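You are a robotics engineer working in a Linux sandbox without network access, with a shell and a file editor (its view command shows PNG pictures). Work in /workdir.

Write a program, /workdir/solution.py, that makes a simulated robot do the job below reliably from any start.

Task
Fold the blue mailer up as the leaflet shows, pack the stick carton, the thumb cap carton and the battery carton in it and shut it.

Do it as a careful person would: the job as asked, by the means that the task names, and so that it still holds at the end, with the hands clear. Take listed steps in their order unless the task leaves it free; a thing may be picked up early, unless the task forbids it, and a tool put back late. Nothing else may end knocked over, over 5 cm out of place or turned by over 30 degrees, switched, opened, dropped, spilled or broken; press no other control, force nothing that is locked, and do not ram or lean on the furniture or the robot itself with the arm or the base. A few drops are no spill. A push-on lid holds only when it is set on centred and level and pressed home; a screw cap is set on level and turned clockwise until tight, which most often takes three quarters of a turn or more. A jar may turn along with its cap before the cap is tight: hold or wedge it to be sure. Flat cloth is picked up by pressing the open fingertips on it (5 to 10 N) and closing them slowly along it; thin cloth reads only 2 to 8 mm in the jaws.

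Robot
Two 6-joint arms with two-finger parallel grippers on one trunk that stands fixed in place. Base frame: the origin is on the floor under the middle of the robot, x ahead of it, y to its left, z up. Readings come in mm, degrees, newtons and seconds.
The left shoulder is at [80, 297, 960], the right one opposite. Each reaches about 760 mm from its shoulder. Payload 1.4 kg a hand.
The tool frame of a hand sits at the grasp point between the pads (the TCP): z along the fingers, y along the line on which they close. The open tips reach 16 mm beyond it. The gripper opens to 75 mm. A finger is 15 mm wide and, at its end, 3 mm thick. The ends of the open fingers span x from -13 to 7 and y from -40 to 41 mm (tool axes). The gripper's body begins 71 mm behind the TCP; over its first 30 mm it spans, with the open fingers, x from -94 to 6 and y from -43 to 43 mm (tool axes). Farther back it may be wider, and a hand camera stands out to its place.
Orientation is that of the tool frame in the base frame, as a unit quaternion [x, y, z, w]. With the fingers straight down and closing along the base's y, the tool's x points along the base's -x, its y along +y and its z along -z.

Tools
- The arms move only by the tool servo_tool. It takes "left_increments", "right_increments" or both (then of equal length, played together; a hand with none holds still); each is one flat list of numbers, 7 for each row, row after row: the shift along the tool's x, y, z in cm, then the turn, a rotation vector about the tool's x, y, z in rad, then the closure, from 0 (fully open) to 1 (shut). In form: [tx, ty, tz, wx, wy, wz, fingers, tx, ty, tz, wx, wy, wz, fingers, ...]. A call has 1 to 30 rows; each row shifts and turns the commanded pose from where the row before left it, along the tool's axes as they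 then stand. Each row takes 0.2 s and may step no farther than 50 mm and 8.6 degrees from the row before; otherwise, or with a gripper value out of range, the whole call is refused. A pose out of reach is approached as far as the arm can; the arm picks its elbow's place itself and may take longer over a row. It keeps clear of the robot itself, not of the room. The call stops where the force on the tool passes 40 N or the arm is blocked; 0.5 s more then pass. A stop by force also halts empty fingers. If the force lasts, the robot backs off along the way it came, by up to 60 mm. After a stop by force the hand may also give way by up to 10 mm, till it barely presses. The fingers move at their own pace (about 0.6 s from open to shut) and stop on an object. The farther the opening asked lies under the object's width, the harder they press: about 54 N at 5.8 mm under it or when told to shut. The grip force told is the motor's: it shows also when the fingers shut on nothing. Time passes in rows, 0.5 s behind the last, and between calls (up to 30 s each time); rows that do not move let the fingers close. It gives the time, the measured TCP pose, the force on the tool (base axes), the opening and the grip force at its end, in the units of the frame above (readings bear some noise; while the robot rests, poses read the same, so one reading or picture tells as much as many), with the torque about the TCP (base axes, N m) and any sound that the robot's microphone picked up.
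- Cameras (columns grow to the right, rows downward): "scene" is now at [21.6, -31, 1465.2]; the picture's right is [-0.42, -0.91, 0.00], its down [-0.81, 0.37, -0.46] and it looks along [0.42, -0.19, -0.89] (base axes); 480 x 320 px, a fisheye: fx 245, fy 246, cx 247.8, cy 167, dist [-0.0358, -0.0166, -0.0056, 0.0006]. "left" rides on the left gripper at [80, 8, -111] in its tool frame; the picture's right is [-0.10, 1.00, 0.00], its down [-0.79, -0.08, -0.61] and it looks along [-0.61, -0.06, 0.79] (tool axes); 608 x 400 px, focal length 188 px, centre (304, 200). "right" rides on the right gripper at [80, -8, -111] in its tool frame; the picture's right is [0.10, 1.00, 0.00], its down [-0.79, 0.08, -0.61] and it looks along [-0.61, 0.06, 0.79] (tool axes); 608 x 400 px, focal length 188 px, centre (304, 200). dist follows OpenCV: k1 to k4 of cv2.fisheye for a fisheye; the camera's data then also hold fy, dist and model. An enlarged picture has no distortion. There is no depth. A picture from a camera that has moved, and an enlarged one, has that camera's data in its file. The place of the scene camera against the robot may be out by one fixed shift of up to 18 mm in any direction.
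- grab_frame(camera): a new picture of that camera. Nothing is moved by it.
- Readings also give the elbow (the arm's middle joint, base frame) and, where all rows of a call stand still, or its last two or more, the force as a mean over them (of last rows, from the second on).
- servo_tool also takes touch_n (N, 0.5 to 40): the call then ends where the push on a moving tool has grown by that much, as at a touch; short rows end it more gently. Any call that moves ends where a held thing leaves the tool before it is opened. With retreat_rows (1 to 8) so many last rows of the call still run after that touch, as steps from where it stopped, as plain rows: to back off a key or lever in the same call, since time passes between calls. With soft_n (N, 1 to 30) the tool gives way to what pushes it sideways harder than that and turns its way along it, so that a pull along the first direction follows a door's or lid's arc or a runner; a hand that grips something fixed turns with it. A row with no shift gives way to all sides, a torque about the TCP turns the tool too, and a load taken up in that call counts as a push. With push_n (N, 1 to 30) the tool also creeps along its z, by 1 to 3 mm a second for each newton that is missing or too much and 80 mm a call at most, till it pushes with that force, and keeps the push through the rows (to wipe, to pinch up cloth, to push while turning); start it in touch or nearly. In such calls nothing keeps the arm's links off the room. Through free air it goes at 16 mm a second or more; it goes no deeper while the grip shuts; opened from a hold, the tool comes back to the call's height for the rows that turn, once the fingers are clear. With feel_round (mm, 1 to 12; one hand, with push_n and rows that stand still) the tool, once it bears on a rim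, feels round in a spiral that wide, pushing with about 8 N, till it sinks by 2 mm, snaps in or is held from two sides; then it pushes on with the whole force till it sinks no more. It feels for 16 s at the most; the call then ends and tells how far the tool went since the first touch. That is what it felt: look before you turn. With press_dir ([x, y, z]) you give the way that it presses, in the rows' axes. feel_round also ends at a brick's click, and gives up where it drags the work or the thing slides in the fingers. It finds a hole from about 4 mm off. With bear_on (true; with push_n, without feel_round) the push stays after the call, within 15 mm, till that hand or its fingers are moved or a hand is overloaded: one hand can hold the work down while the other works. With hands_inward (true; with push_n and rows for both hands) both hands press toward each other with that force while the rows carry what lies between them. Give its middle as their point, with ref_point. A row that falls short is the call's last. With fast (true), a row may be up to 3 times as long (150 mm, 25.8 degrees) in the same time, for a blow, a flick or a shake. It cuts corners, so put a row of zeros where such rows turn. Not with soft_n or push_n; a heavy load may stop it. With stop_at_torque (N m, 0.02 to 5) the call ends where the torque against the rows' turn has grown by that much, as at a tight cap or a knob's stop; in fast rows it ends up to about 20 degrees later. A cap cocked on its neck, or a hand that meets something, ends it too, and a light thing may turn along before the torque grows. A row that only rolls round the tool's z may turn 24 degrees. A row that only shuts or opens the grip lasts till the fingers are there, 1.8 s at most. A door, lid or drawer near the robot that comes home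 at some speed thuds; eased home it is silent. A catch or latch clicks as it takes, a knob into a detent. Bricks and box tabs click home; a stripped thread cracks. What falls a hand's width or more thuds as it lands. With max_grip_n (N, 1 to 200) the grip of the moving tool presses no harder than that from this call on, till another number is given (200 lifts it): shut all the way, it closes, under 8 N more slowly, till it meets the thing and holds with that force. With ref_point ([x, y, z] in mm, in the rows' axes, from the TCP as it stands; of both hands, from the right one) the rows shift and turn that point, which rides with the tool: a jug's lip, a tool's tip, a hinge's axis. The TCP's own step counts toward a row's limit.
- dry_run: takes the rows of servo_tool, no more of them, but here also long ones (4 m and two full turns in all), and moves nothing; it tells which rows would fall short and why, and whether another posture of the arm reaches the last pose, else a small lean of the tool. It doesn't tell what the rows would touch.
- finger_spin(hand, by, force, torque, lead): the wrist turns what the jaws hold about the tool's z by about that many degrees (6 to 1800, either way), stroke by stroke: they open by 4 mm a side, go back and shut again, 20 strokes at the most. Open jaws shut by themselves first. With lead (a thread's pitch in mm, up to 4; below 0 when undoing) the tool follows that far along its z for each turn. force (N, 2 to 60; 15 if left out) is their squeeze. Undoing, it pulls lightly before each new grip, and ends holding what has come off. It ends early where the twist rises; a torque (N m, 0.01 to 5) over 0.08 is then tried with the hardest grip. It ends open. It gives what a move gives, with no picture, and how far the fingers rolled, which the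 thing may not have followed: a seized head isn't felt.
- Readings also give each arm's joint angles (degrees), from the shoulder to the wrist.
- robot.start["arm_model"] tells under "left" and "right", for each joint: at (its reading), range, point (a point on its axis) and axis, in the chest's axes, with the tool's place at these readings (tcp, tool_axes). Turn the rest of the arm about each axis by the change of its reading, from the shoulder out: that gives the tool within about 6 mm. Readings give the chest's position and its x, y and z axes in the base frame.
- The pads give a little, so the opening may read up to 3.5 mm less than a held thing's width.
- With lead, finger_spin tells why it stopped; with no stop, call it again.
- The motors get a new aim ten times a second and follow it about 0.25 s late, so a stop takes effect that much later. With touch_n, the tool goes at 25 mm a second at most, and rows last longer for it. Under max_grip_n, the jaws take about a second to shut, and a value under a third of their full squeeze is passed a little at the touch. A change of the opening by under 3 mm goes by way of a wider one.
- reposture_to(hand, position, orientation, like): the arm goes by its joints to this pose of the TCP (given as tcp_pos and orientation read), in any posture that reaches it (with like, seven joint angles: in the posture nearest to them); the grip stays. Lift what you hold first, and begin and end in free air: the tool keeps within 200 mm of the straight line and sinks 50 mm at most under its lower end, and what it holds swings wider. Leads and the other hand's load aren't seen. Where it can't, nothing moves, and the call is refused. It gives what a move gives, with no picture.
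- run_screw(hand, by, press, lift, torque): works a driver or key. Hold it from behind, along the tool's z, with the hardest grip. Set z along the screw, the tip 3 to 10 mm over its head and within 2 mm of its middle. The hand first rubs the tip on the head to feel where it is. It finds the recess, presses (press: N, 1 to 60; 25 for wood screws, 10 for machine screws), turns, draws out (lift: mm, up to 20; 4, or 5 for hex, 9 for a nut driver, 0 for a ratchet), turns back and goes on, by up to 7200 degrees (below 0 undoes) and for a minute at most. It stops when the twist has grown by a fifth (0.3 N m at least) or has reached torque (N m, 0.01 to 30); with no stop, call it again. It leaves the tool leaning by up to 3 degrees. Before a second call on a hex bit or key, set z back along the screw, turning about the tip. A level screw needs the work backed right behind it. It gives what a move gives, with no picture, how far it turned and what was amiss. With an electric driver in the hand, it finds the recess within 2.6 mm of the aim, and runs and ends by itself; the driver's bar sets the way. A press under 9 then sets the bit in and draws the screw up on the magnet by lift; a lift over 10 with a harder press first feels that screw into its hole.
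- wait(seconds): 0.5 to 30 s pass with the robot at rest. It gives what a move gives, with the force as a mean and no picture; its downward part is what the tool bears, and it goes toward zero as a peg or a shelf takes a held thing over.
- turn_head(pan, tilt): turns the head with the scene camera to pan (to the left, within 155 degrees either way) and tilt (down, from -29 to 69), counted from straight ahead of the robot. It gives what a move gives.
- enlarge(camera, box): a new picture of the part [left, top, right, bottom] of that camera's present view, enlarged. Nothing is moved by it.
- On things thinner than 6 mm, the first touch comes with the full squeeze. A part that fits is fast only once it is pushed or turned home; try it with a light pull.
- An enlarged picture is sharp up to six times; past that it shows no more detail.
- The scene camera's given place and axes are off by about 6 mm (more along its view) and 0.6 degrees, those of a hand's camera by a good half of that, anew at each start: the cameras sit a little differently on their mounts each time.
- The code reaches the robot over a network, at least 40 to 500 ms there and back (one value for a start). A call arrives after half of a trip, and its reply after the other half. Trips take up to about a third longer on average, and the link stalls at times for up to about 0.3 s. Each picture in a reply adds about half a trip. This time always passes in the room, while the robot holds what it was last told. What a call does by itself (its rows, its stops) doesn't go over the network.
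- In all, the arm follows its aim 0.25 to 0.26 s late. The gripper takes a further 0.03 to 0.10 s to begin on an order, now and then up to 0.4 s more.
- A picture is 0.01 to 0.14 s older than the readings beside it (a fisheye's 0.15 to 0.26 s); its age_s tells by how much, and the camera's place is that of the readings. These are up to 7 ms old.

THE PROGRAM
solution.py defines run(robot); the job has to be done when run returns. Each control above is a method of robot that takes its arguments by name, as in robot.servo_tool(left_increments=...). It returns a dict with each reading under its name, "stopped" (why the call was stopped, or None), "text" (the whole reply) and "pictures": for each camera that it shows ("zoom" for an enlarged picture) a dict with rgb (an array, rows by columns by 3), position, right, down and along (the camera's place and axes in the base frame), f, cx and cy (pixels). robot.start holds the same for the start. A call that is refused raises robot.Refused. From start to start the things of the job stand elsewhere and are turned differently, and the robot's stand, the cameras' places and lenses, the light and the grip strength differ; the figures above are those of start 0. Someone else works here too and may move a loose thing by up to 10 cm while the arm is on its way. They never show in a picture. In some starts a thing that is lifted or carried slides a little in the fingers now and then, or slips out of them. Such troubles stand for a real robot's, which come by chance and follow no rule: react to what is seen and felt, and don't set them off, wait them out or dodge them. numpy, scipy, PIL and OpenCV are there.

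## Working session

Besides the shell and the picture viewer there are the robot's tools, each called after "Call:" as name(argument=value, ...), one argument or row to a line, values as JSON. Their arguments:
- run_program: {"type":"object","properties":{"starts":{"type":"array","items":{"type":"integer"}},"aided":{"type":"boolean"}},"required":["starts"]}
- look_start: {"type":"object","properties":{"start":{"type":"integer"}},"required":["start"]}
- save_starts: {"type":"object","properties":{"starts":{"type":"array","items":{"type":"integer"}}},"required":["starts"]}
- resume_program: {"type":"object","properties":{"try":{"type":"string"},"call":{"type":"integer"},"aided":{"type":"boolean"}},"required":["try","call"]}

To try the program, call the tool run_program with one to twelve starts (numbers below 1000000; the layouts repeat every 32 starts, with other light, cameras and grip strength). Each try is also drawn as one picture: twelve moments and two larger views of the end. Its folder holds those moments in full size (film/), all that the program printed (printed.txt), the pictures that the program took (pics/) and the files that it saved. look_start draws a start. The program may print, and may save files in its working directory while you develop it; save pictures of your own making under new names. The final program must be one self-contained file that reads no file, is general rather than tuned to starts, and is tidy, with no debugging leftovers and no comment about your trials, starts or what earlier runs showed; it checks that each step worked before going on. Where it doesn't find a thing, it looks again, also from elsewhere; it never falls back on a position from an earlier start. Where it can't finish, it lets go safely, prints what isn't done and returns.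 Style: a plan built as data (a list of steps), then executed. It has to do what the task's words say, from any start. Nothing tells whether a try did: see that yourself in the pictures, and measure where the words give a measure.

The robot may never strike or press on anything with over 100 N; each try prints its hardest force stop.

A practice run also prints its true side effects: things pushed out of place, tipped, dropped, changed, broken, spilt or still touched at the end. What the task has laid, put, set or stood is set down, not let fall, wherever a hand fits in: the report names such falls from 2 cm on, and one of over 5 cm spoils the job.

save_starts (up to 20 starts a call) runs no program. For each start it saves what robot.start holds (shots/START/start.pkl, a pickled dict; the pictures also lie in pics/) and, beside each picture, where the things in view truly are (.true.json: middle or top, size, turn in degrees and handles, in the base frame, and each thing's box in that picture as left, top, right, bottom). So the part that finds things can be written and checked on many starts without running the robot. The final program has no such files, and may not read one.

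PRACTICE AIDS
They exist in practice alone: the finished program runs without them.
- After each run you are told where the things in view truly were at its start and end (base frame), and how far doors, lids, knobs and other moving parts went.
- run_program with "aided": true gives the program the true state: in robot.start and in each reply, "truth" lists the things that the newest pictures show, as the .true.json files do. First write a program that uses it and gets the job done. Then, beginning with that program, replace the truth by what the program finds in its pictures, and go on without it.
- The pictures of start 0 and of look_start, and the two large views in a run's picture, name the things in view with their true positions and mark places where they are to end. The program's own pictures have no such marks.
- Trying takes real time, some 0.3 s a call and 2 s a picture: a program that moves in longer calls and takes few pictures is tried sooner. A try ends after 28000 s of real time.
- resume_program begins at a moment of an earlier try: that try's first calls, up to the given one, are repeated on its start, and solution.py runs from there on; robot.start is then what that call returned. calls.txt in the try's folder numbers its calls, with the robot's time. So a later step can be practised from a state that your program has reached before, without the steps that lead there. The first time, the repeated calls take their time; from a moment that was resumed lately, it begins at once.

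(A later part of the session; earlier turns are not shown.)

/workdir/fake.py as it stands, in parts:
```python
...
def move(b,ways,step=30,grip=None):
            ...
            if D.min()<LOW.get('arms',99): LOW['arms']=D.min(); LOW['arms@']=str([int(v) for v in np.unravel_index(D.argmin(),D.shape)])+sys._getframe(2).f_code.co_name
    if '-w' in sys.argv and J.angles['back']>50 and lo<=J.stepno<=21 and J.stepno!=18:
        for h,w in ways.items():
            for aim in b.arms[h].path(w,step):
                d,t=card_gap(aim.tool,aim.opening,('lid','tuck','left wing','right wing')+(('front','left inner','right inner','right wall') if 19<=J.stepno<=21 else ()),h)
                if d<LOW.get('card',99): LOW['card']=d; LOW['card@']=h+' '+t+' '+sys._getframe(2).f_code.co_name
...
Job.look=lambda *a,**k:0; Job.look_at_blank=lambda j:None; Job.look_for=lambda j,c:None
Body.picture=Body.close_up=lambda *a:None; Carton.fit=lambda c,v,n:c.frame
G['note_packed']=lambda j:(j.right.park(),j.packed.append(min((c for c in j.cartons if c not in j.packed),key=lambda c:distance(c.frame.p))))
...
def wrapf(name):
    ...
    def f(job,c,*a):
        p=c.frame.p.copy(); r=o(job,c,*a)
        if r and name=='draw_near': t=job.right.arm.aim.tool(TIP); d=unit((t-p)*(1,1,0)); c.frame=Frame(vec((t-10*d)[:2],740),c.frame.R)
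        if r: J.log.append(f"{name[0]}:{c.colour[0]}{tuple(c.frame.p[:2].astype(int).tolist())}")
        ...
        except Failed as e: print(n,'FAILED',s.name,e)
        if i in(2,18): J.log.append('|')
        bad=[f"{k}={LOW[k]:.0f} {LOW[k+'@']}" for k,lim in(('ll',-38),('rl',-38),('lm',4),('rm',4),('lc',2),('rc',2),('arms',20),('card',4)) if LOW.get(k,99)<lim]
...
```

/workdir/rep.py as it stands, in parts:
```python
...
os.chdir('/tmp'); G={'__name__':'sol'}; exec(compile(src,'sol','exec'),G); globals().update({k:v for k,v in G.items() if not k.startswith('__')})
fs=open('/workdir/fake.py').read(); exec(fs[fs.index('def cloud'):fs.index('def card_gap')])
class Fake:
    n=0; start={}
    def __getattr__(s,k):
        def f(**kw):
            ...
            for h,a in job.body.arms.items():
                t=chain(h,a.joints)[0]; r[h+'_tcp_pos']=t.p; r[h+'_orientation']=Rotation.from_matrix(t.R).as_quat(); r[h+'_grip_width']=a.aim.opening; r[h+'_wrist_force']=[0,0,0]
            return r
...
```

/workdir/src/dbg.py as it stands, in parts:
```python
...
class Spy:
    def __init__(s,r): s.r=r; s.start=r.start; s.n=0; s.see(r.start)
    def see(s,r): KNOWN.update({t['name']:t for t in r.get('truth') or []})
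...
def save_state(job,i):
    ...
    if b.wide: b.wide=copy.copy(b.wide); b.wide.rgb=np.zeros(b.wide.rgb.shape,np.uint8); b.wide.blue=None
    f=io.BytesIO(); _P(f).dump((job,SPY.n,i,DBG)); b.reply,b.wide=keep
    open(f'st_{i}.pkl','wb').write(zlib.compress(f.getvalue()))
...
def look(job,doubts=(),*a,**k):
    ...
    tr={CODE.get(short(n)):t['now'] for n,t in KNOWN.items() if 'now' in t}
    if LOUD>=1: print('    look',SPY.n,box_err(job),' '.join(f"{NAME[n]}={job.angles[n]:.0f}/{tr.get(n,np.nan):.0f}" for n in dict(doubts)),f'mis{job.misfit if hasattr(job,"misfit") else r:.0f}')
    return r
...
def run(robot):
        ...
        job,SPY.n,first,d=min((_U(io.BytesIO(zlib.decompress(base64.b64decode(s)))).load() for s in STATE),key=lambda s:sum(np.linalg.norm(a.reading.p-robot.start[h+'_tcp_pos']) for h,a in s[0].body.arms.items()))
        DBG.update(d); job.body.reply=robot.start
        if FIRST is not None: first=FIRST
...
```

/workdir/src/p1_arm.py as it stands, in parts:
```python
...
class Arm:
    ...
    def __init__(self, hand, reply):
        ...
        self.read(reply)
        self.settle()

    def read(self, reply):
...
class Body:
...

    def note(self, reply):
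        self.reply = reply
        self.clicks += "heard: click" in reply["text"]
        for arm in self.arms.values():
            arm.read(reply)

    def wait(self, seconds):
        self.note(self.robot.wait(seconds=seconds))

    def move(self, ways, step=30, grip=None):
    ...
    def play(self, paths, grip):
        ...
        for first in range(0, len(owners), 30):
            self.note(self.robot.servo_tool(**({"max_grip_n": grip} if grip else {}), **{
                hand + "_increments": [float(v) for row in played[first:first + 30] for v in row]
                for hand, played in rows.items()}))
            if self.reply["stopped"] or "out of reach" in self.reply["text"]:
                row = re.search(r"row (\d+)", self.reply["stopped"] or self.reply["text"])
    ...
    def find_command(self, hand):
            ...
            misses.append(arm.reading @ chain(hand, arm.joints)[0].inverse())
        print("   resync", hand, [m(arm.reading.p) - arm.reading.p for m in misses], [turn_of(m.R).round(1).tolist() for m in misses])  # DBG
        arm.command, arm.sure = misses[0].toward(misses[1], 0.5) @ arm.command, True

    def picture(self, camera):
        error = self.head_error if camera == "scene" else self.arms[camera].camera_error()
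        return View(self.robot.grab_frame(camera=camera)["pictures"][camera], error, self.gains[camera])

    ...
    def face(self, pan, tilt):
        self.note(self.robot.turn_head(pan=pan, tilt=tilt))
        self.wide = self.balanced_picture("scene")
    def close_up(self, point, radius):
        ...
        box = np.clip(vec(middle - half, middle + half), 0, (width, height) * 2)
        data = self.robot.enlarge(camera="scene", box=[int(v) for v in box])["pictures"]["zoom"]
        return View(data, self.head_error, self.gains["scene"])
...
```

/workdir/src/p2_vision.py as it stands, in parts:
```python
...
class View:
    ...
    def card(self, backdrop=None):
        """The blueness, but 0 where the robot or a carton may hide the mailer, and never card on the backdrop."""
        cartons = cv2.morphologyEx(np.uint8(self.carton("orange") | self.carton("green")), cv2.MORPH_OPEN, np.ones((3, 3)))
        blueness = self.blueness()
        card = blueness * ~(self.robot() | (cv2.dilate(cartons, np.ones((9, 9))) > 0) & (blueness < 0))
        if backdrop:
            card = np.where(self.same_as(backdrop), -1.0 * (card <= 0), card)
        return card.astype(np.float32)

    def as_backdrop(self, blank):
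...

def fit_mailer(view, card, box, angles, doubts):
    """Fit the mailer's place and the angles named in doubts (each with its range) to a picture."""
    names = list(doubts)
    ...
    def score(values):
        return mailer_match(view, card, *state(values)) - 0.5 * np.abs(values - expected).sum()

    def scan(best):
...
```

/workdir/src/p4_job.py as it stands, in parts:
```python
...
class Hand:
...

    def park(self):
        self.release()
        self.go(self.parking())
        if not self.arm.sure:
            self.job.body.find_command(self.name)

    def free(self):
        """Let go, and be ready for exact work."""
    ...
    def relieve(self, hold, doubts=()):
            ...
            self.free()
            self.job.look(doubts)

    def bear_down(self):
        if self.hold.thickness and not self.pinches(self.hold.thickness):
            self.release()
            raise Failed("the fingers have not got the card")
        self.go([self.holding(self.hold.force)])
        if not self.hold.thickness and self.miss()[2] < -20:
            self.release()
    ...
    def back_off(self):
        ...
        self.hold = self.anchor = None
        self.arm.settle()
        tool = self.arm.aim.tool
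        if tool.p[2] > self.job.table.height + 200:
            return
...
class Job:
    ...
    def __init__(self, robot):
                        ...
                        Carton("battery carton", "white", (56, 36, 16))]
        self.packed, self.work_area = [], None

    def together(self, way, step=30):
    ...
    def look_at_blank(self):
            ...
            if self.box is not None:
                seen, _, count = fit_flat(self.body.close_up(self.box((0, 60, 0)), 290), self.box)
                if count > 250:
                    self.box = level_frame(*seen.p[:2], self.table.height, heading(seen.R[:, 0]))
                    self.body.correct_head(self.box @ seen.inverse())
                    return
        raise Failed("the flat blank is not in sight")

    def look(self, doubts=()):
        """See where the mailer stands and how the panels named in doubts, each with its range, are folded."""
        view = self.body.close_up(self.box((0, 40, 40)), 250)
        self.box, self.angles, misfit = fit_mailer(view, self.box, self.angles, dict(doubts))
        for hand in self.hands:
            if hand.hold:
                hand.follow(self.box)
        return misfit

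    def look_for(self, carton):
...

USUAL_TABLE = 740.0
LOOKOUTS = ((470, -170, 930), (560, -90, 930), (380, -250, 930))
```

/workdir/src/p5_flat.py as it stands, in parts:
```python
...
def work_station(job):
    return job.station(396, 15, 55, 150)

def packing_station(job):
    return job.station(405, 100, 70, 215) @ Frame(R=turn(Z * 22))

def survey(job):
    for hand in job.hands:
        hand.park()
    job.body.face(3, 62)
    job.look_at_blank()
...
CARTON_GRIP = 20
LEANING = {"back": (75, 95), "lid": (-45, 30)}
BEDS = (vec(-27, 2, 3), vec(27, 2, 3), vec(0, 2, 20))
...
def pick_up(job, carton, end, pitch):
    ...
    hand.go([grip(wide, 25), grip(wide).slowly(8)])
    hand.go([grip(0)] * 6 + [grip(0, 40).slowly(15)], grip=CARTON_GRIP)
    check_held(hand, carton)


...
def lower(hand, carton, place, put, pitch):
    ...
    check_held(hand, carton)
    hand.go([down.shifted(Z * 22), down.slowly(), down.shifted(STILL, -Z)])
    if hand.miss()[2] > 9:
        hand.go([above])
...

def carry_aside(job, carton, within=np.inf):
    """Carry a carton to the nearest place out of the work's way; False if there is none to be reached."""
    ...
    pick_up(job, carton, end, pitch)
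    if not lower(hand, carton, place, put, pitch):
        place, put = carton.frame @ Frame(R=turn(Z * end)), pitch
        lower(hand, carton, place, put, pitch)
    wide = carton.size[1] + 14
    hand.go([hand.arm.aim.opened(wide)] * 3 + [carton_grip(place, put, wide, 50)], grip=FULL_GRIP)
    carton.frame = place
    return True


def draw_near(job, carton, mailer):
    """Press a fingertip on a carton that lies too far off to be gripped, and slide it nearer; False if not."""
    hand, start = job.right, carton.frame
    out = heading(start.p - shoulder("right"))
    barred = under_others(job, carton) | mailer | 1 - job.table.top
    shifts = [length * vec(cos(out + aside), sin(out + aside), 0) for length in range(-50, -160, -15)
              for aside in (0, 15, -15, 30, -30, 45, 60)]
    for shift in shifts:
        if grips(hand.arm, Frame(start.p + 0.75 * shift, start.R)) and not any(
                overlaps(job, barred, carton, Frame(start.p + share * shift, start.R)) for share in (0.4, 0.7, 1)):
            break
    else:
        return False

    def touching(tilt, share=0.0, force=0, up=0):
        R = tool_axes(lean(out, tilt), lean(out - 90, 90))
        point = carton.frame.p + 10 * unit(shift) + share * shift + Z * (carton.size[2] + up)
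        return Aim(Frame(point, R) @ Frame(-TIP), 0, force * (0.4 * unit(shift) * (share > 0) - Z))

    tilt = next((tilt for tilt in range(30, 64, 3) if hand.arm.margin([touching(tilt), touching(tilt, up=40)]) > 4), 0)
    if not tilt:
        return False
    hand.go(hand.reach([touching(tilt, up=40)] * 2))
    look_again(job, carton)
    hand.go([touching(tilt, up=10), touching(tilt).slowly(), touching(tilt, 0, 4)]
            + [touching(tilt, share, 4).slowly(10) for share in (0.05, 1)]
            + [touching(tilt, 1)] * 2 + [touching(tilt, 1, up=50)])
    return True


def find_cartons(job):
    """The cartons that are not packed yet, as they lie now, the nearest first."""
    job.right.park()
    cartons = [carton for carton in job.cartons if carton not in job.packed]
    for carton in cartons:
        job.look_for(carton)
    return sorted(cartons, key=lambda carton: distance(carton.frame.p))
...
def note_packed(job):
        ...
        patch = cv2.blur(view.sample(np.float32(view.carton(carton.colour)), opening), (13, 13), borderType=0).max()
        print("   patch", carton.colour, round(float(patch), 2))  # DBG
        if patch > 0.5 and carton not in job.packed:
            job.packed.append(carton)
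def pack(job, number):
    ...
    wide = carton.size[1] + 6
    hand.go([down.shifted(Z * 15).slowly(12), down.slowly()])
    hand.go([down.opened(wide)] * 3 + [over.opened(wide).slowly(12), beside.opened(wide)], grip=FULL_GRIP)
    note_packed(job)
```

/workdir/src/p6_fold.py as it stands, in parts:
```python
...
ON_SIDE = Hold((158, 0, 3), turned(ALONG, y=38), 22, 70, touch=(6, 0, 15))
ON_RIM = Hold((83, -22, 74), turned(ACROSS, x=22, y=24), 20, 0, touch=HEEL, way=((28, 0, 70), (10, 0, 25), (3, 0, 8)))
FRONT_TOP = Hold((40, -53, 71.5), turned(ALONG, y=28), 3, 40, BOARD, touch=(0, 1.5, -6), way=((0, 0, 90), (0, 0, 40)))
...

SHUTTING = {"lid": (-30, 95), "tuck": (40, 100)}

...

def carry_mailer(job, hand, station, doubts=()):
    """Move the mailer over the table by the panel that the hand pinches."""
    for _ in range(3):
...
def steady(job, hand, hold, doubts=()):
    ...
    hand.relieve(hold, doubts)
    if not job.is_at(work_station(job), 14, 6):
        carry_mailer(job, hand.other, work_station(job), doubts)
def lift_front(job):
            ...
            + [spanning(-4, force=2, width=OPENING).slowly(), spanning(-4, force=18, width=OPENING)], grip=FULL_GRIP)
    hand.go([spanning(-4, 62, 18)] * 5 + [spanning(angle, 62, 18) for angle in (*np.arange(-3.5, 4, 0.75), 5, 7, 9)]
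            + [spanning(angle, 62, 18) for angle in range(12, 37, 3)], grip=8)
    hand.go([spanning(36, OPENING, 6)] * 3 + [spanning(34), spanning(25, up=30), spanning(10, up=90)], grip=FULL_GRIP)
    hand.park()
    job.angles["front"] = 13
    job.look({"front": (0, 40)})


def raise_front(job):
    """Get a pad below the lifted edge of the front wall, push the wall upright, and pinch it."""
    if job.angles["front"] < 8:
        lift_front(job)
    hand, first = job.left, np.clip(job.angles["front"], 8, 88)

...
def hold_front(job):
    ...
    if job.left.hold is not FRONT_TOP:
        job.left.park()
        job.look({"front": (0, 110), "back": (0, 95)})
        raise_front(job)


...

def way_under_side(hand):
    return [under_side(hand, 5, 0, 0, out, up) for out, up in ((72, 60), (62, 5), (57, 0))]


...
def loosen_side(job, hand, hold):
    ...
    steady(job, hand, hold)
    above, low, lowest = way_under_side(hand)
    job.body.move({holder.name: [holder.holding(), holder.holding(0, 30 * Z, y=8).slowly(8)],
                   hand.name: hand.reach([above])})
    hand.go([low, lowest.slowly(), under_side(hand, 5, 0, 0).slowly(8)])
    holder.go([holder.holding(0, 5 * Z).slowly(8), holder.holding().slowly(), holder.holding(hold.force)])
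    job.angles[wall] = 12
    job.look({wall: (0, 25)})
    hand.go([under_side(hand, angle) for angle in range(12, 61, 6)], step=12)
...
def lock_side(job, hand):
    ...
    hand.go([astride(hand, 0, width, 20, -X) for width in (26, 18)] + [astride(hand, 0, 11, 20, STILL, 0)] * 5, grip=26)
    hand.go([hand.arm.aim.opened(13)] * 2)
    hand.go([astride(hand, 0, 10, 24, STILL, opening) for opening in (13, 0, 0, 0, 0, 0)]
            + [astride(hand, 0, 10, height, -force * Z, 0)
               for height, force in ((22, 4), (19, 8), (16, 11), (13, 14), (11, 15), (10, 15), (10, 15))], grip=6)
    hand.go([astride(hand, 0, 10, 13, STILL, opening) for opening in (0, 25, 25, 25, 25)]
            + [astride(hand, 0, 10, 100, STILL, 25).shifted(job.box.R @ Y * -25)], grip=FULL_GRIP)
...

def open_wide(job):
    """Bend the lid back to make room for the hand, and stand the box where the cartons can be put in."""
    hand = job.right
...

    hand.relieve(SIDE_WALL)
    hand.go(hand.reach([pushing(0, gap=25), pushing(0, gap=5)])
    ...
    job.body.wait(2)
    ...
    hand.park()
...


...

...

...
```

View /workdir/m.png

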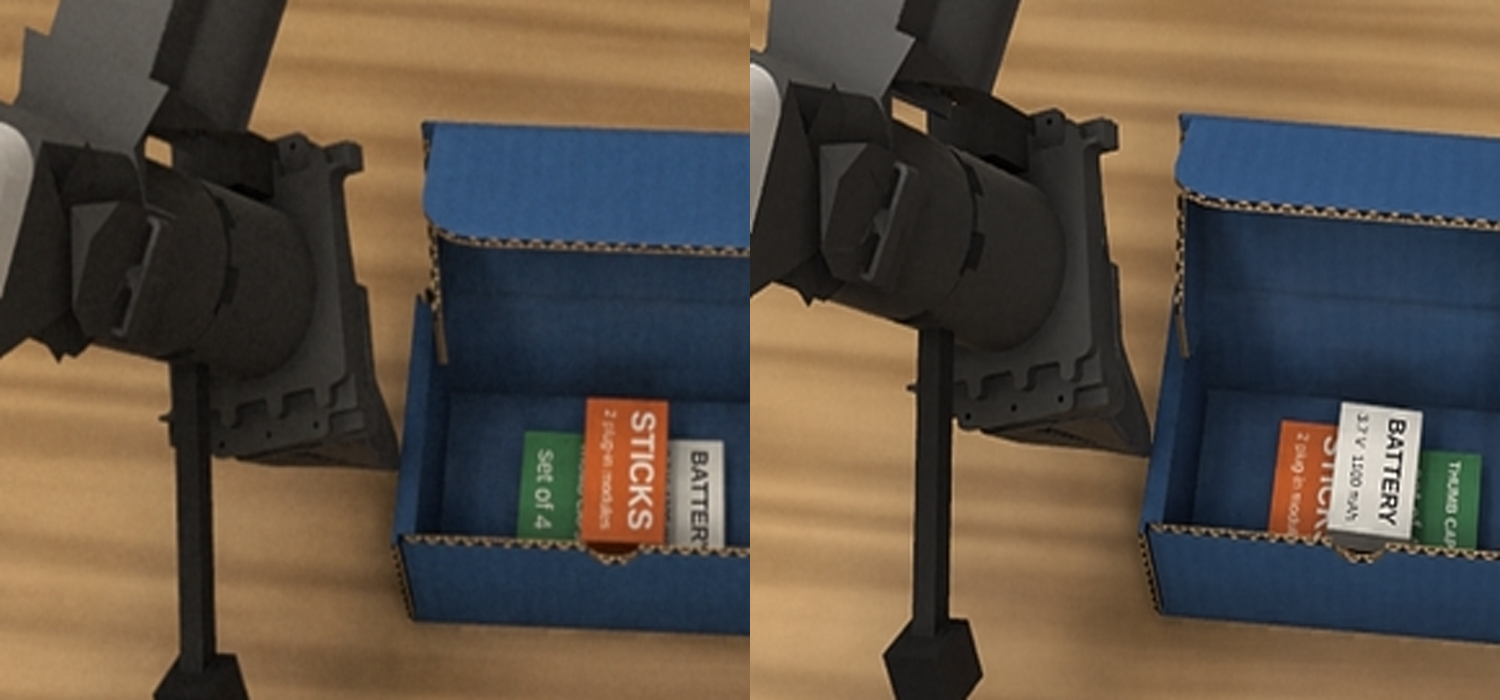

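```bash
cd /workdir; cat > e2.py <<'E'
from ed import *
# ---- arms
sub('p1',('''        print("   resync", hand, [m(arm.reading.p) - arm.reading.p for m in misses], [turn_of(m.R).round(1).tolist() for m in misses])  # DBG
''',''),
('''            self.note(self.robot.servo_tool(**({"max_grip_n": grip} if grip else {}), **{
                hand + "_increments": [float(v) for row in played[first:first + 30] for v in row]
                for hand, played in rows.items()}))
''','''            self.call("servo_tool", **({"max_grip_n": grip} if grip else {}), **{
                hand + "_increments": [float(v) for row in played[first:first + 30] for v in row]
                for hand, played in rows.items()})
'''),
('''    def note(self, reply):
        self.reply = reply
        self.clicks += "heard: click" in reply["text"]
        for arm in self.arms.values():
            arm.read(reply)

    def wait(self, seconds):
        self.note(self.robot.wait(seconds=seconds))
''','''    def ask(self, control, **arguments):
        try:
            return getattr(self.robot, control)(**arguments)
        except self.robot.Refused as refusal:
            self.settle()
            raise Failed(str(refusal))

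    def call(self, control, **arguments):
        self.reply = self.ask(control, **arguments)
        self.clicks += "heard: click" in self.reply["text"]
        for arm in self.arms.values():
            arm.read(self.reply)

    def settle(self):
        for arm in self.arms.values():
            arm.settle()

    def wait(self, seconds):
        self.call("wait", seconds=seconds)
'''),
('''            for arm in self.arms.values():
                arm.settle()
            if "left the tool"''','''            self.settle()
            if "left the tool"'''),
('self.robot.grab_frame(camera=camera)','self.ask("grab_frame", camera=camera)'),
('self.note(self.robot.turn_head(pan=pan, tilt=tilt))','self.call("turn_head", pan=pan, tilt=tilt)'),
('self.robot.enlarge(camera="scene", box=','self.ask("enlarge", camera="scene", box='),
)
# ---- vision
sub('p2',('''def fit_mailer(view, card, box, angles, doubts):
    """Fit the mailer's place and the angles named in doubts (each with its range) to a picture."""''',
'''def fit_mailer(sights, box, angles, doubts):
    """Fit the mailer's place and the angles named in doubts (each with its range) to views and their card."""'''),
('''        return mailer_match(view, card, *state(values)) - 0.5 * np.abs(values - expected).sum()
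''','''        match = sum(mailer_match(view, card, *state(values)) for view, card in sights)
        return match - 0.5 * np.abs(values - expected).sum()
'''),
('''        cartons = cv2.morphologyEx(np.uint8(self.carton("orange") | self.carton("green")), cv2.MORPH_OPEN, np.ones((3, 3)))
        blueness = self.blueness()
        card = blueness * ~(self.robot() | (cv2.dilate(cartons, np.ones((9, 9))) > 0) & (blueness < 0))
        if backdrop:
            card = np.where(self.same_as(backdrop), -1.0 * (card <= 0), card)
        return card.astype(np.float32)
''','''        cartons = cv2.erode(np.uint8(self.carton("orange") | self.carton("green")), np.ones((3, 3)))
        blueness = self.blueness()
        card = blueness * ~(self.robot() | (cv2.dilate(cartons, np.ones((11, 11))) > 0) & (blueness < 0))
        if backdrop:
            card = np.where(self.same_as(backdrop), -1.0 * (card <= 0), card)
        return card.astype(np.float32)
'''))
# ---- job
sub('p4',('''    def park(self):
        self.release()
        self.go(self.parking())
        if not self.arm.sure:
''','''    def park(self):
        self.release()
        way = self.parking()
        if np.linalg.norm(way[-1].tool.p - self.arm.aim.tool.p) > 0.1:
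            self.go(way)
        if not self.arm.sure:
'''),
('''        self.arm.settle()
        tool = self.arm.aim.tool
''','''        tool = self.arm.tool
'''),
('''        self.packed, self.work_area = [], None
''','''        self.packed, self.carried, self.curled = [], None, set()
        self.work_area, self.backdrop, self.head_poses = None, None, itertools.cycle(HEAD_POSES)
'''),
('''                seen, _, count = fit_flat(self.body.close_up(self.box((0, 60, 0)), 290), self.box)
                if count > 250:
                    self.box = level_frame(*seen.p[:2], self.table.height, heading(seen.R[:, 0]))
                    self.body.correct_head(self.box @ seen.inverse())
                    return
''','''                view = self.body.close_up(self.box((0, 60, 0)), 290)
                seen, _, count = fit_flat(view, self.box)
                if count > 250:
                    self.box = level_frame(*seen.p[:2], self.table.height, heading(seen.R[:, 0]))
                    self.body.correct_head(self.box @ seen.inverse())
                    view.frame = self.box @ seen.inverse() @ view.frame
                    self.backdrop = view.as_backdrop(self.box)
                    return
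'''),
('''    def look(self, doubts=()):''','''    def look(self, doubts=(), others=()):'''),
('''        self.box, self.angles, misfit = fit_mailer(view, self.box, self.angles, dict(doubts))
''','''        self.box, self.angles = fit_mailer([(view, view.card(self.backdrop)), *others], self.box, self.angles,
                                           dict(doubts))
'''),
('''        return misfit
''',''),
('''USUAL_TABLE = 740.0
''','''USUAL_TABLE = 740.0
HEAD_POSES = ((3, 62), (3, 56), (25, 58), (-20, 58))
'''))
# ---- flat
sub('p5',('job.station(396, 15, 55, 150)','job.station(408, 15, 55, 150)'),
('job.station(405, 100, 70, 215)','job.station(413, 100, 70, 215)'),
('job.body.face(3, 62)','job.body.face(*next(job.head_poses))'),
('LEANING = {"back": (75, 95), "lid": (-45, 30)}','LEANING = {"lid": (-45, 30)}'),
('''    hand.go([grip(0)] * 6 + [grip(0, 40).slowly(15)], grip=CARTON_GRIP)
    check_held(hand, carton)
''','''    hand.go([grip(0)] * 6, grip=CARTON_GRIP)
    if abs(hand.arm.opening - carton.size[2]) < 4:
        across = carton.frame.R[:, 1] * np.sign(carton.frame.R[:, 1] @ (0.5, 1, 0))
        over = grip(OPENING, 20).shifted(55 * across)
        hand.go([grip(OPENING)] * 4 + [grip(OPENING, 20), over.slowly(8), over.shifted(40 * Z)], grip=FULL_GRIP)
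        raise Failed(f"the {carton.name} stood on its edge")
    check_held(hand, carton)
    job.carried = (carton, carton.frame @ Frame(R=turn(Z * end)), pitch)
    hand.go([grip(0, 40).slowly(15)])
    check_held(hand, carton)
'''),
('''    hand.go([down.shifted(Z * 22), down.slowly(), down.shifted(STILL, -Z)])
''','''    hand.go([down.shifted(Z * 22), down.shifted(Z * 8).slowly(), down.slowly(2), down.shifted(STILL, -Z)])
'''),
('''def carry_aside(job, carton, within=np.inf):''','''def leave(job, carton, place, put):
    """Open the fingers from a carton that stands on the table, and rise."""
    hand, wide = job.right, carton.size[1] + 14
    carton.frame, job.carried = place, None
    hand.go([hand.arm.aim.opened(wide)] * 3 + [carton_grip(place, put, wide, 50)], grip=FULL_GRIP)


def put_back(job):
    """Set the carton that is being carried down where it was taken from."""
    hand, (carton, place, pitch) = job.right, job.carried
    job.carried = None
    check_held(hand, carton)
    x, _, z = job.box.inverse()(hand.arm.tool.p)
    if x < 200 and job.angles["back"]:
        risen = Aim(hand.arm.tool).shifted(Z * max(0, 112 - z))
        hand.go([risen.slowly(12), risen.shifted(job.box.R @ vec(205 - x, -20, 0))])
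    lower(hand, carton, place, pitch, pitch)
    leave(job, carton, place, pitch)


def carry_aside(job, carton, within=np.inf):'''),
('''    if not lower(hand, carton, place, put, pitch):
        place, put = carton.frame @ Frame(R=turn(Z * end)), pitch
        lower(hand, carton, place, put, pitch)
    wide = carton.size[1] + 14
    hand.go([hand.arm.aim.opened(wide)] * 3 + [carton_grip(place, put, wide, 50)], grip=FULL_GRIP)
    carton.frame = place
    return True
''','''    if lower(hand, carton, place, put, pitch):
        leave(job, carton, place, put)
    else:
        put_back(job)
    return True
'''),
('''    job.right.park()
    cartons = [carton''','''    for hand in job.hands:
        hand.park()
    cartons = [carton'''),
('''        print("   patch", carton.colour, round(float(patch), 2))  # DBG
''',''),
('''    hand.go([down.shifted(Z * 15).slowly(12), down.slowly()])
''','''    hand.go([down.shifted(Z * 15).slowly(12), down.shifted(Z * 6).slowly(), down.slowly(2)])
    job.carried = None
'''))
func('p5','draw_near','''
def draw_near(job, carton, mailer):
    """Hook a finger over a carton that lies too far off to be gripped, and slide it nearer; False if it can't be."""
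    hand, start = job.right, carton.frame
    out = heading(start.p - shoulder("right"))
    barred = under_others(job, carton) | mailer | 1 - job.table.top
    shifts = [length * vec(cos(out + aside), sin(out + aside), 0) for length in range(-50, -180, -15)
              for aside in (0, 15, -15, 30, -30, 45, 60)]
    for shift in shifts:
        if grips(hand.arm, Frame(start.p + 0.8 * shift, start.R)) and not any(
                overlaps(job, barred, carton, Frame(start.p + share * shift, start.R)) for share in (0.4, 0.7, 1)):
            break
    else:
        return False

    def touching(beyond, tilt, share=0.0, force=0, up=0):
        outward = lean(out, 90)
        edge = (carton.size[:2] / 2 / np.maximum(np.abs(outward @ carton.frame.R)[:2], 0.01)).min()
        sunk = max(0, beyond) * cos(tilt + 13) / sin(tilt + 13)
        point = carton.frame.p + (edge + beyond) * outward + share * shift + Z * (carton.size[2] - sunk + up)
        return Aim(Frame(point, tool_axes(lean(out, tilt), lean(out - 90, 90))) @ Frame(-TIP), 0,
                   force * (0.4 * unit(shift) - Z))

    poses = [(beyond, tilt) for beyond in (15, -8, -16, -24) for tilt in range(42, 64, 3)
             if hand.arm.margin([touching(beyond, tilt), touching(beyond, tilt, up=45)]) > 4]
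    if not poses:
        return False
    pose = poses[0]
    stroke = 1 if pose[0] > 0 else min(1, 45 / np.linalg.norm(shift))
    hand.go(hand.reach([touching(*pose, up=45)] * 2))
    look_again(job, carton)
    hand.go([touching(*pose, up=12), touching(*pose).slowly(), touching(*pose, 0, 3)]
            + [touching(*pose, share, 3).slowly(10) for share in (0.05, stroke)]
            + [touching(*pose, stroke)] * 2 + [touching(*pose, stroke - 0.05, up=55)])
    return True
''')
# ---- folding
sub('p6',('ON_RIM = Hold((83, -22, 74)','ON_RIM = Hold((81, -22, 72.5)'),
('SHUTTING = {"lid": (-30, 95), "tuck": (40, 100)}','SHUTTING = {"back": (78, 94), "lid": (-10, 95), "tuck": (40, 110)}'),
('''def carry_mailer(job, hand, station, doubts=()):
    """Move the mailer over the table by the panel that the hand pinches."""''','''def shift_mailer(job, hand, station, doubts=()):
    """Move the mailer over the table by the panel that the hand pinches."""'''),
('''        job.look(doubts)
    hand.bear_down()
''','''        job.look(doubts)


def carry_mailer(job, hand, station, doubts=()):
    """Move the mailer, and hold it down there."""
    shift_mailer(job, hand, station, doubts)
    hand.bear_down()
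'''),
('work_station(job), 14, 6)','work_station(job), 13, 6)'),
('''    hand.go([spanning(-4, 62, 18)] * 5 + [spanning(angle, 62, 18) for angle in (*np.arange(-3.5, 4, 0.75), 5, 7, 9)]
            + [spanning(angle, 62, 18) for angle in range(12, 37, 3)], grip=8)
''','''    hand.go([spanning(-4, 59, 18)] * 5 + [spanning(angle, 59, 18) for angle in (*np.arange(-3.5, 4, 0.75), 5, 7, 9)]
            + [spanning(angle, 59, 18) for angle in range(12, 37, 3)], grip=8)
    spanned = hand.arm.opening > 60.2
'''),
('''    job.angles["front"] = 13
    job.look({"front": (0, 40)})
''','''    if not spanned:
        raise Failed("the pad has slipped over the front wall's edge")
    job.angles["front"] = 13
    job.look()


def review_front(job):
    """See how far up the front wall stands; lift its edge anew if it lies low."""
    job.left.park()
    job.look({"front": (0, 110), "back": (0, 95)})
    if job.angles["front"] < 25:
        lift_front(job)
'''),
('''    if job.angles["front"] < 8:
        lift_front(job)
    hand, first''','''    hand, first'''),
('''        job.left.park()
        job.look({"front": (0, 110), "back": (0, 95)})
        raise_front(job)
''','''        review_front(job)
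        raise_front(job)
'''),
('''def way_under_side(hand):
    return [under_side(hand, 5, 0, 0, out, up) for out, up in ((72, 60), (62, 5), (57, 0))]
''','''def way_under_side(hand, angle):
    """From above to under the side flap, at the height that belongs to this angle."""
    return [under_side(hand, angle, 0, 0, out, up).slowly(step)
            for out, up, step in ((72, 60, 30), (64, 12, 12), (57, 0, 4), (0, 0, 9))]


def by_outside(hand, angle, back=0, force=0):
    """The outer pad of the open fingers on the outer wall, which is raised by this angle."""
    R, out = side_axes(55), vec(sin(angle), 0, -cos(angle))
    point = vec(88.2 + 50 * cos(angle), -4, 1.5 + 50 * sin(angle)) + 1.5 * out
    return hand.aim(point - back * R[:, 2], R, OPENING, -force * out, (0, -OPENING / 2, 16))
'''),
('''    above, low, lowest = way_under_side(hand)
    job.body.move(''','''    above, low, *under = way_under_side(hand, 6.5)
    job.body.move('''),
('''    hand.go([low, lowest.slowly(), under_side(hand, 5, 0, 0).slowly(8)])
''','''    hand.go([low, *under])
'''),
('''    above, low, lowest = way_under_side(hand)
    hand.go(hand.reach([above, low]) + [lowest.slowly(), under_side(hand, 5, 0, 0).slowly(12)])
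    hand.go([under_side(hand, angle) for angle in range(12, 73, 6)]
            + [under_side(hand, *pose) for pose in ((78, 30), (84, 60), (97, 60))]
            + [astride(hand, *pose) for pose in ((50, 60, 52), (40, 58, 42), (25, 49, 38), (10, 38, 28), (3, 34, 22),
                                                 (0, 34, 12, (-1, 0, -3)))], step=12)
''','''    if hand.name in job.curled:
        first = np.clip(job.angles[f"{hand.name} wall"] - 14, 20, 70)
        hand.go(hand.reach([by_outside(hand, first, 70), by_outside(hand, first).slowly(10)]))
        raising = [by_outside(hand, angle, force=2) for angle in np.arange(first, 91, 6)]
    else:
        hand.go(hand.reach(way_under_side(hand, 8)))
        raising = ([under_side(hand, angle) for angle in range(12, 73, 6)]
                   + [under_side(hand, *pose) for pose in ((78, 30), (84, 60), (97, 60))])
    hand.go(raising + [astride(hand, *pose) for pose in ((50, 60, 52), (40, 58, 42), (25, 49, 38), (10, 38, 28),
                                                         (3, 34, 22), (0, 34, 12, (-1, 0, -3)))], step=12)
'''),
('''    hand.go([hand.arm.aim.opened(13)] * 2)
    hand.go([astride(hand, 0, 10, 24, STILL, opening) for opening in (13, 0, 0, 0, 0, 0)]
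            + [astride(hand, 0, 10, height, -force * Z, 0)
               for height, force in ((22, 4), (19, 8), (16, 11), (13, 14), (11, 15), (10, 15), (10, 15))], grip=6)
''','''    clicks = job.body.clicks
    if hand.pinches(SIDE_WALL.thickness):
        job.curled.add(hand.name)
    for slack in (13, 18, 15):
        if job.body.clicks > clicks or not hand.pinches(SIDE_WALL.thickness):
            break
        hand.go([astride(hand, 0, 10, height, STILL, opening) for height, opening in ((18, 0), (18, slack), (20, slack))])
        hand.go([astride(hand, 0, 10, 24, STILL, opening) for opening in (slack, 0, 0, 0, 0, 0)]
                + [astride(hand, 0, 10, height, -force * Z, 0)
                   for height, force in ((22, 4), (19, 8), (16, 11), (13, 14), (11, 15), (10, 15), (10, 15))], grip=6)
        for grip in (11, 17, 25):
            if job.body.clicks == clicks:
                hand.go([hand.arm.aim] * 3, grip=grip)
'''),
('''def open_wide(job):
    """Bend the lid back to make room for the hand, and stand the box where the cartons can be put in."""''',
'''def open_wide(job):
    """Bend the lid back to make room for the hand."""'''),
('''    hand.relieve(SIDE_WALL)
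    hand.go(hand.reach([pushing(0, gap=25), pushing(0, gap=5)])
            + [pushing(-lid, 3 * resistance(lid)) for lid in range(0, 53, 4)], step=12)
    job.body.wait(2)
    hand.go([pushing(lid) for lid in (-40, -25, -10)] + [pushing(0, gap=25)])
    hand.park()
    job.angles.update({"back": 84, "lid": -22})
    carry_mailer(job, job.left, packing_station(job), LEANING)
    job.left.park()
    job.look(LEANING)
''','''    for _ in range(2):
        steady(job, hand, SIDE_WALL, LEANING)
        hand.go(hand.reach([pushing(0, gap=25), pushing(0, gap=5)])
                + [pushing(-lid, 3 * resistance(lid)) for lid in range(0, 53, 4)], step=12)
        job.body.wait(2)
        hand.go([pushing(lid) for lid in (-40, -25, -10)] + [pushing(0, gap=25)])
        hand.park()
        job.angles.update({"back": 84, "lid": -20})
        job.look(LEANING)
        if job.angles["lid"] < -10:
            break


def stand_for_packing(job):
    """Stand the box where the cartons can be put in."""
    if job.left.hold is not SIDE_WALL:
        job.left.take(FRONT_CORNER)
    shift_mailer(job, job.left, packing_station(job), LEANING)
    job.left.park()
    job.look(LEANING)
'''),
('''        lid = np.interp(tuck, (0, 40, 130), (first, min(first, -8), -42))
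''','''        lid = np.interp(tuck, (0, 40, 112), (first, min(first, -8), -35))
'''),
('''    first = job.angles["lid"]
    hand.go(hand.reach([by_tuck(first''','''    first = max(job.angles["lid"], -25)
    hand.go(hand.reach([by_tuck(first'''),
('''    hand.go([bending(tuck) for tuck in range(5, 131, 5)])
    job.body.wait(15)
    hand.go([by_tuck(*angles) for angles in np.linspace((-42, 130), (14, 66), 12)]
            + [by_tuck(4, 66, opening) for opening in (0, 30, 30, 30)] + [by_tuck(4, 66, 30, 50)])
    job.angles.update({"lid": 0, "tuck": 68})
''','''    hand.go([bending(tuck) for tuck in (*range(5, 111, 5), 112, 112)])
    hand.go([by_tuck(*angles) for angles in np.linspace((-35, 112), (14, 57), 12)]
            + [by_tuck(4, 57, opening) for opening in (0, 30, 30, 30)] + [by_tuck(4, 57, 30, 50)])
    hand.park()
    job.angles.update({"lid": 2, "tuck": 57})
'''))
func('p6','shut_lid','''
def look_from_side(job):
    """See with the right hand's camera, level with the rim, how the lid and its flap stand."""
    hand = job.right
    hand.free()
    beside = hand.aim((142, 0, 50), turned(ALONG, y=42), OPENING)
    hand.go(hand.reach([beside.shifted(job.box.R @ vec(30, 0, 100)), beside, beside]), grip=FULL_GRIP)
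    view = job.body.picture("right")
    card = view.blueness()
    card[int(view.project(job.box((88, 0, 38)))[1]):] = 0
    hand.go([beside.shifted(job.box.R @ vec(60, 0, 110))])
    job.look(SHUTTING, [(view, card)])


def tip_lid(job):
    """Push the lid half over with the shut fingers, so that it stays leaning forward."""
    hand = job.right

    def pushing(lid, force=0, gap=0, shift=STILL):
        frame = lid_frame(lid, np.interp(lid, (0, 20), (85, 90)))
        return hand.aim(frame((20, 197, -gap)) + shift, turned(ALONG, y=35, x=np.interp(lid, (0, 40), (0, 10))), 0,
                        force * frame.R[:, 2], (5, -3, 16))

    job.left.take(ON_RIM)
    hand.free()
    job.look(LEANING)
    hand.go(hand.reach([pushing(0, gap=24, shift=shift) for shift in ((130, 0, 40), (40, 0, 35), STILL)])
            + [pushing(lid, 2.6 * resistance(lid)) for lid in (*range(0, 59, 4), 58)], step=16)
    hand.go([pushing(lid) for lid in (50, 40, 30)] + [pushing(24, gap=16), pushing(24, gap=20, shift=(110, 0, 50))])
    job.angles.update({"back": 88, "lid": 28})
    look_from_side(job)


def on_lid(hand, lid, opening=OPENING, pitch=0, force=0, up=0):
    """The rear fingertip on the lid, the line of the two fingertips sloping by pitch."""
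    frame = lid_frame(lid)
    return hand.aim(frame((20, 180.9, -up)), spanning_axes(pitch), opening, force * frame.R[:, 2], (7, -opening / 2, 16))


def spanning_axes(pitch):
    return turned(ALONG, y=np.interp(pitch, (-50, -20, 10), (65, 54, 36)), x=pitch,
                  z=np.interp(pitch, (-50, -10), (-15, 0)))


def tuck_in(job):
    """Span lid and tuck flap, and bring them over with the flap squeezed in, till it is inside the front wall."""
    hand = job.right

    def spanning(lid, tuck, opening=None, force=0, pull=0, up=0):
        front, rear = tuck_frame(lid, tuck)((20, 250.9, 0)), lid_frame(lid)((20, 180.9, 0))
        pitch = heading((rear - front)[1:])
        away = turn(X * pitch) @ Z
        return hand.aim((front + rear) / 2 + up * away, spanning_axes(pitch), opening or np.linalg.norm(rear - front),
                        -force * away - pull * vec(0, cos(lid), sin(lid)), HEEL)

    lid, tuck = job.angles["lid"] + job.angles["back"] - 90, job.angles["tuck"]
    hand.go(hand.reach([spanning(lid, tuck, OPENING, up=up).shifted(job.box.R @ X * aside)
                        for up, aside in ((16, 100), (16, 50), (10, 0))])
            + [spanning(lid, tuck, OPENING).slowly(8), spanning(lid, tuck), spanning(lid, tuck + 6, force=1)],
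            grip=FULL_GRIP)
    hand.go([spanning(*angles, force=1.5, pull=1) for angles in np.linspace((lid, tuck + 8), (40, 100), 8)]
            + [spanning(42, angle, force=1.5, pull=1) for angle in (104, 108, 112, 116, 120, 120, 120)]
            + [spanning(angle, 120, force=1.5, pull=1.5) for angle in range(45, 64, 3)], step=12)
    hand.go([on_lid(hand, lid, opening, pitch, 3.5)
             for lid, opening, pitch in ((64, 38, 10), (65, 40, 0), (66, 44, -8), (68, 60, -8), (70, OPENING, -6))],
            step=12)


def shut_lid(job):
    """Tuck the flap in unless it is in already, and press the lid down till it stays."""
    hand = job.right
    job.left.take(ON_RIM)
    if job.angles["lid"] < 16:
        tip_lid(job)
    first = job.angles["lid"] + job.angles["back"] - 90
    if first < 68:
        tuck_in(job)
    else:
        hand.go(hand.reach([on_lid(hand, min(first, 86), pitch=-6, up=up) for up in (70, 15)]), grip=FULL_GRIP)
    hand.go([on_lid(hand, lid, pitch=-6, force=5).slowly(6) for lid in range(int(max(first, 70)), 91, 4)]
            + [on_lid(hand, 90, pitch=-6, force=14)] * 3)
    job.body.wait(30)
    hand.go([on_lid(hand, 90, pitch=-6), on_lid(hand, 90, pitch=-6, up=15).slowly(), on_lid(hand, 90, pitch=-6, up=100)])
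    job.angles.update({"back": 90, "lid": 86, "tuck": 90})
    job.left.park()
    look_from_side(job)
''')
sub('p7',('''        fold("lift the front wall's edge", "front", 8, lift_front),
        step("raise the front wall", hold_front),
''','''        step("lift the front wall's edge", lift_front, review=job.look),
        step("raise the front wall", raise_front, review=lambda: review_front(job)),
'''),
('''        step("open the box wide", open_wide, check=lambda: job.angles["back"] + job.angles["lid"] < 76,
             review=lambda: job.look(LEANING)),
''','''        step("open the box wide", open_wide, review=lambda: job.look(LEANING)),
        step("stand the box for packing", stand_for_packing, check=lambda: job.is_at(packing_station(job), 20, 8),
             review=lambda: job.look(LEANING)),
'''),
('"tuck", 48, fold_tuck','"tuck", 40, fold_tuck'),
('''        fold("shut the lid", "lid", 80, shut_lid),
''','''        step("shut the lid", shut_lid, check=lambda: job.angles["back"] + job.angles["lid"] >= 174,
             review=lambda: look_from_side(job)),
        step("take the hands away", lambda job: [hand.park() for hand in job.hands]),
'''),
('''            recover(job)
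''','''            recover(job, let_go=attempt > 0)
'''),
('''    for hand in job.hands:
        if let_go or not''','''    if job.carried:
        try:
            put_back(job)
        except Failed:
            pass
    for hand in job.hands:
        if let_go or not'''))
# ---- debug
sub('dbg',("s.r=r; s.start=r.start;","s.r=r; s.Refused=r.Refused; s.start=r.start;"),
(''',f'mis{job.misfit if hasattr(job,"misfit") else r:.0f}')''',')'),
("    f=io.BytesIO(); _P(f).dump((job,SPY.n,i,DBG)); b.reply,b.wide=keep","    bd,hp=job.backdrop,job.head_poses; job.head_poses=None\n    if bd: job.backdrop=copy.copy(bd); job.backdrop.rgb=cv2.imencode('.jpg',np.uint8(np.clip(bd.rgb,0,255)))[1]; job.backdrop.blue=None\n    f=io.BytesIO(); _P(f).dump((job,SPY.n,i,DBG)); b.reply,b.wide=keep; job.backdrop,job.head_poses=bd,hp"),
("        DBG.update(d); job.body.reply=robot.start","        DBG.update(d); job.body.reply=robot.start; job.head_poses=itertools.cycle(HEAD_POSES)\n        if job.backdrop: job.backdrop.rgb=np.float32(cv2.imdecode(job.backdrop.rgb,1))"))
E
python3 e2.py && sed -i 's/^class Fake:/class Fake:\n    Refused=KeyError/; s/if i in(2,18)/if i in(2,19)/; s/lo<=J.stepno<=21 and J.stepno!=18/lo<=J.stepno<=22 and J.stepno!=18/; s/19<=J.stepno<=21/20<=J.stepno<=22/' fake.py rep.py && python3 - <<'E'
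s=open('/workdir/fake.py').read()
s=s.replace("Body.picture=Body.close_up=lambda *a:None;","class FV:\n    def blueness(s): return np.zeros((5,5))\n    def project(s,p): return (1,1)\nBody.picture=Body.close_up=lambda *a:FV();")
s=s.replace("t=job.right.arm.aim.tool(TIP); d=unit((t-p)*(1,1,0)); c.frame=Frame(vec((t-10*d)[:2],740),c.frame.R)","t=job.right.arm.aim.tool(TIP); d=unit((t-shoulder('right'))*(1,1,0)); c.frame=Frame(vec((t-38*d)[:2],740),c.frame.R)")
s=s.replace("r[h+'_grip_width']=a.aim.opening; r[h+'_wrist","r[h+'_grip_width']=a.aim.opening+2*(a.aim.opening==59); r[h+'_wrist")
open('/workdir/fake.py','w').write(s)
E
time python3 fake.py 0 9 21 28 -a -w
```

```text
0 6 raise the front wall 95 arms=15 [8, 8]release
0 9 fold the right back ear in 68 card=0 right right wing pt[-97.  43. -55.] tip[65. 31. 33.] fold_ear
0 11 fold the left back ear in 107 card=0 left left wing pt[-97. -43. -55.] tip[-65.  31.  33.] fold_ear
0 17 roll the right wall over 189 arms=20 [34, 34]roll_side
0 23 fold the tuck flap 145 arms=11 [8, 19]fold_tuck
0 c:o(518, -224) c:w(512, -164) | | d:g(570, -96)
9 6 raise the front wall 95 arms=16 [8, 8]release
9 9 fold the right back ear in 68 card=0 right right wing pt[-97.  43. -55.] tip[65. 31. 33.] fold_ear
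9 11 fold the left back ear in 107 card=0 left left wing pt[-97. -43. -55.] tip[-65.  31.  33.] fold_ear
9 17 roll the right wall over 189 arms=20 [34, 34]roll_side
9 23 fold the tuck flap 145 arms=11 [8, 19]fold_tuck
9 c:o(514, -168) c:w(586, -168) d:g(581, -6) c:g(628, -96) | |
21 6 raise the front wall 95 arms=15 [8, 8]release
21 9 fold the right back ear in 68 card=0 right right wing pt[-97.  43. -55.] tip[65. 31. 33.] fold_ear
21 11 fold the left back ear in 107 card=0 left left wing pt[-97. -43. -55.] tip[-65.  31.  33.] fold_ear
21 17 roll the right wall over 189 arms=20 [34, 34]roll_side
21 23 fold the tuck flap 145 arms=11 [8, 19]fold_tuck
21 c:w(620, -162) c:g(512, -174) c:o(614, -90) | |
28 6 raise the front wall 95 arms=15 [8, 8]release
28 9 fold the right back ear in 68 card=0 right right wing pt[-97.  43. -55.] tip[65. 31. 33.] fold_ear
28 11 fold the left back ear in 107 card=0 left left wing pt[-97. -43. -55.] tip[-65.  31.  33.] fold_ear
28 17 roll the right wall over 189 arms=20 [34, 34]roll_side
28 23 fold the tuck flap 145 arms=11 [8, 19]fold_tuck
28 c:w(514, -296) c:o(538, -236) c:g(580, -308) | |
real	0m44.591s
user	0m44.435s
sys	0m0.144s
```

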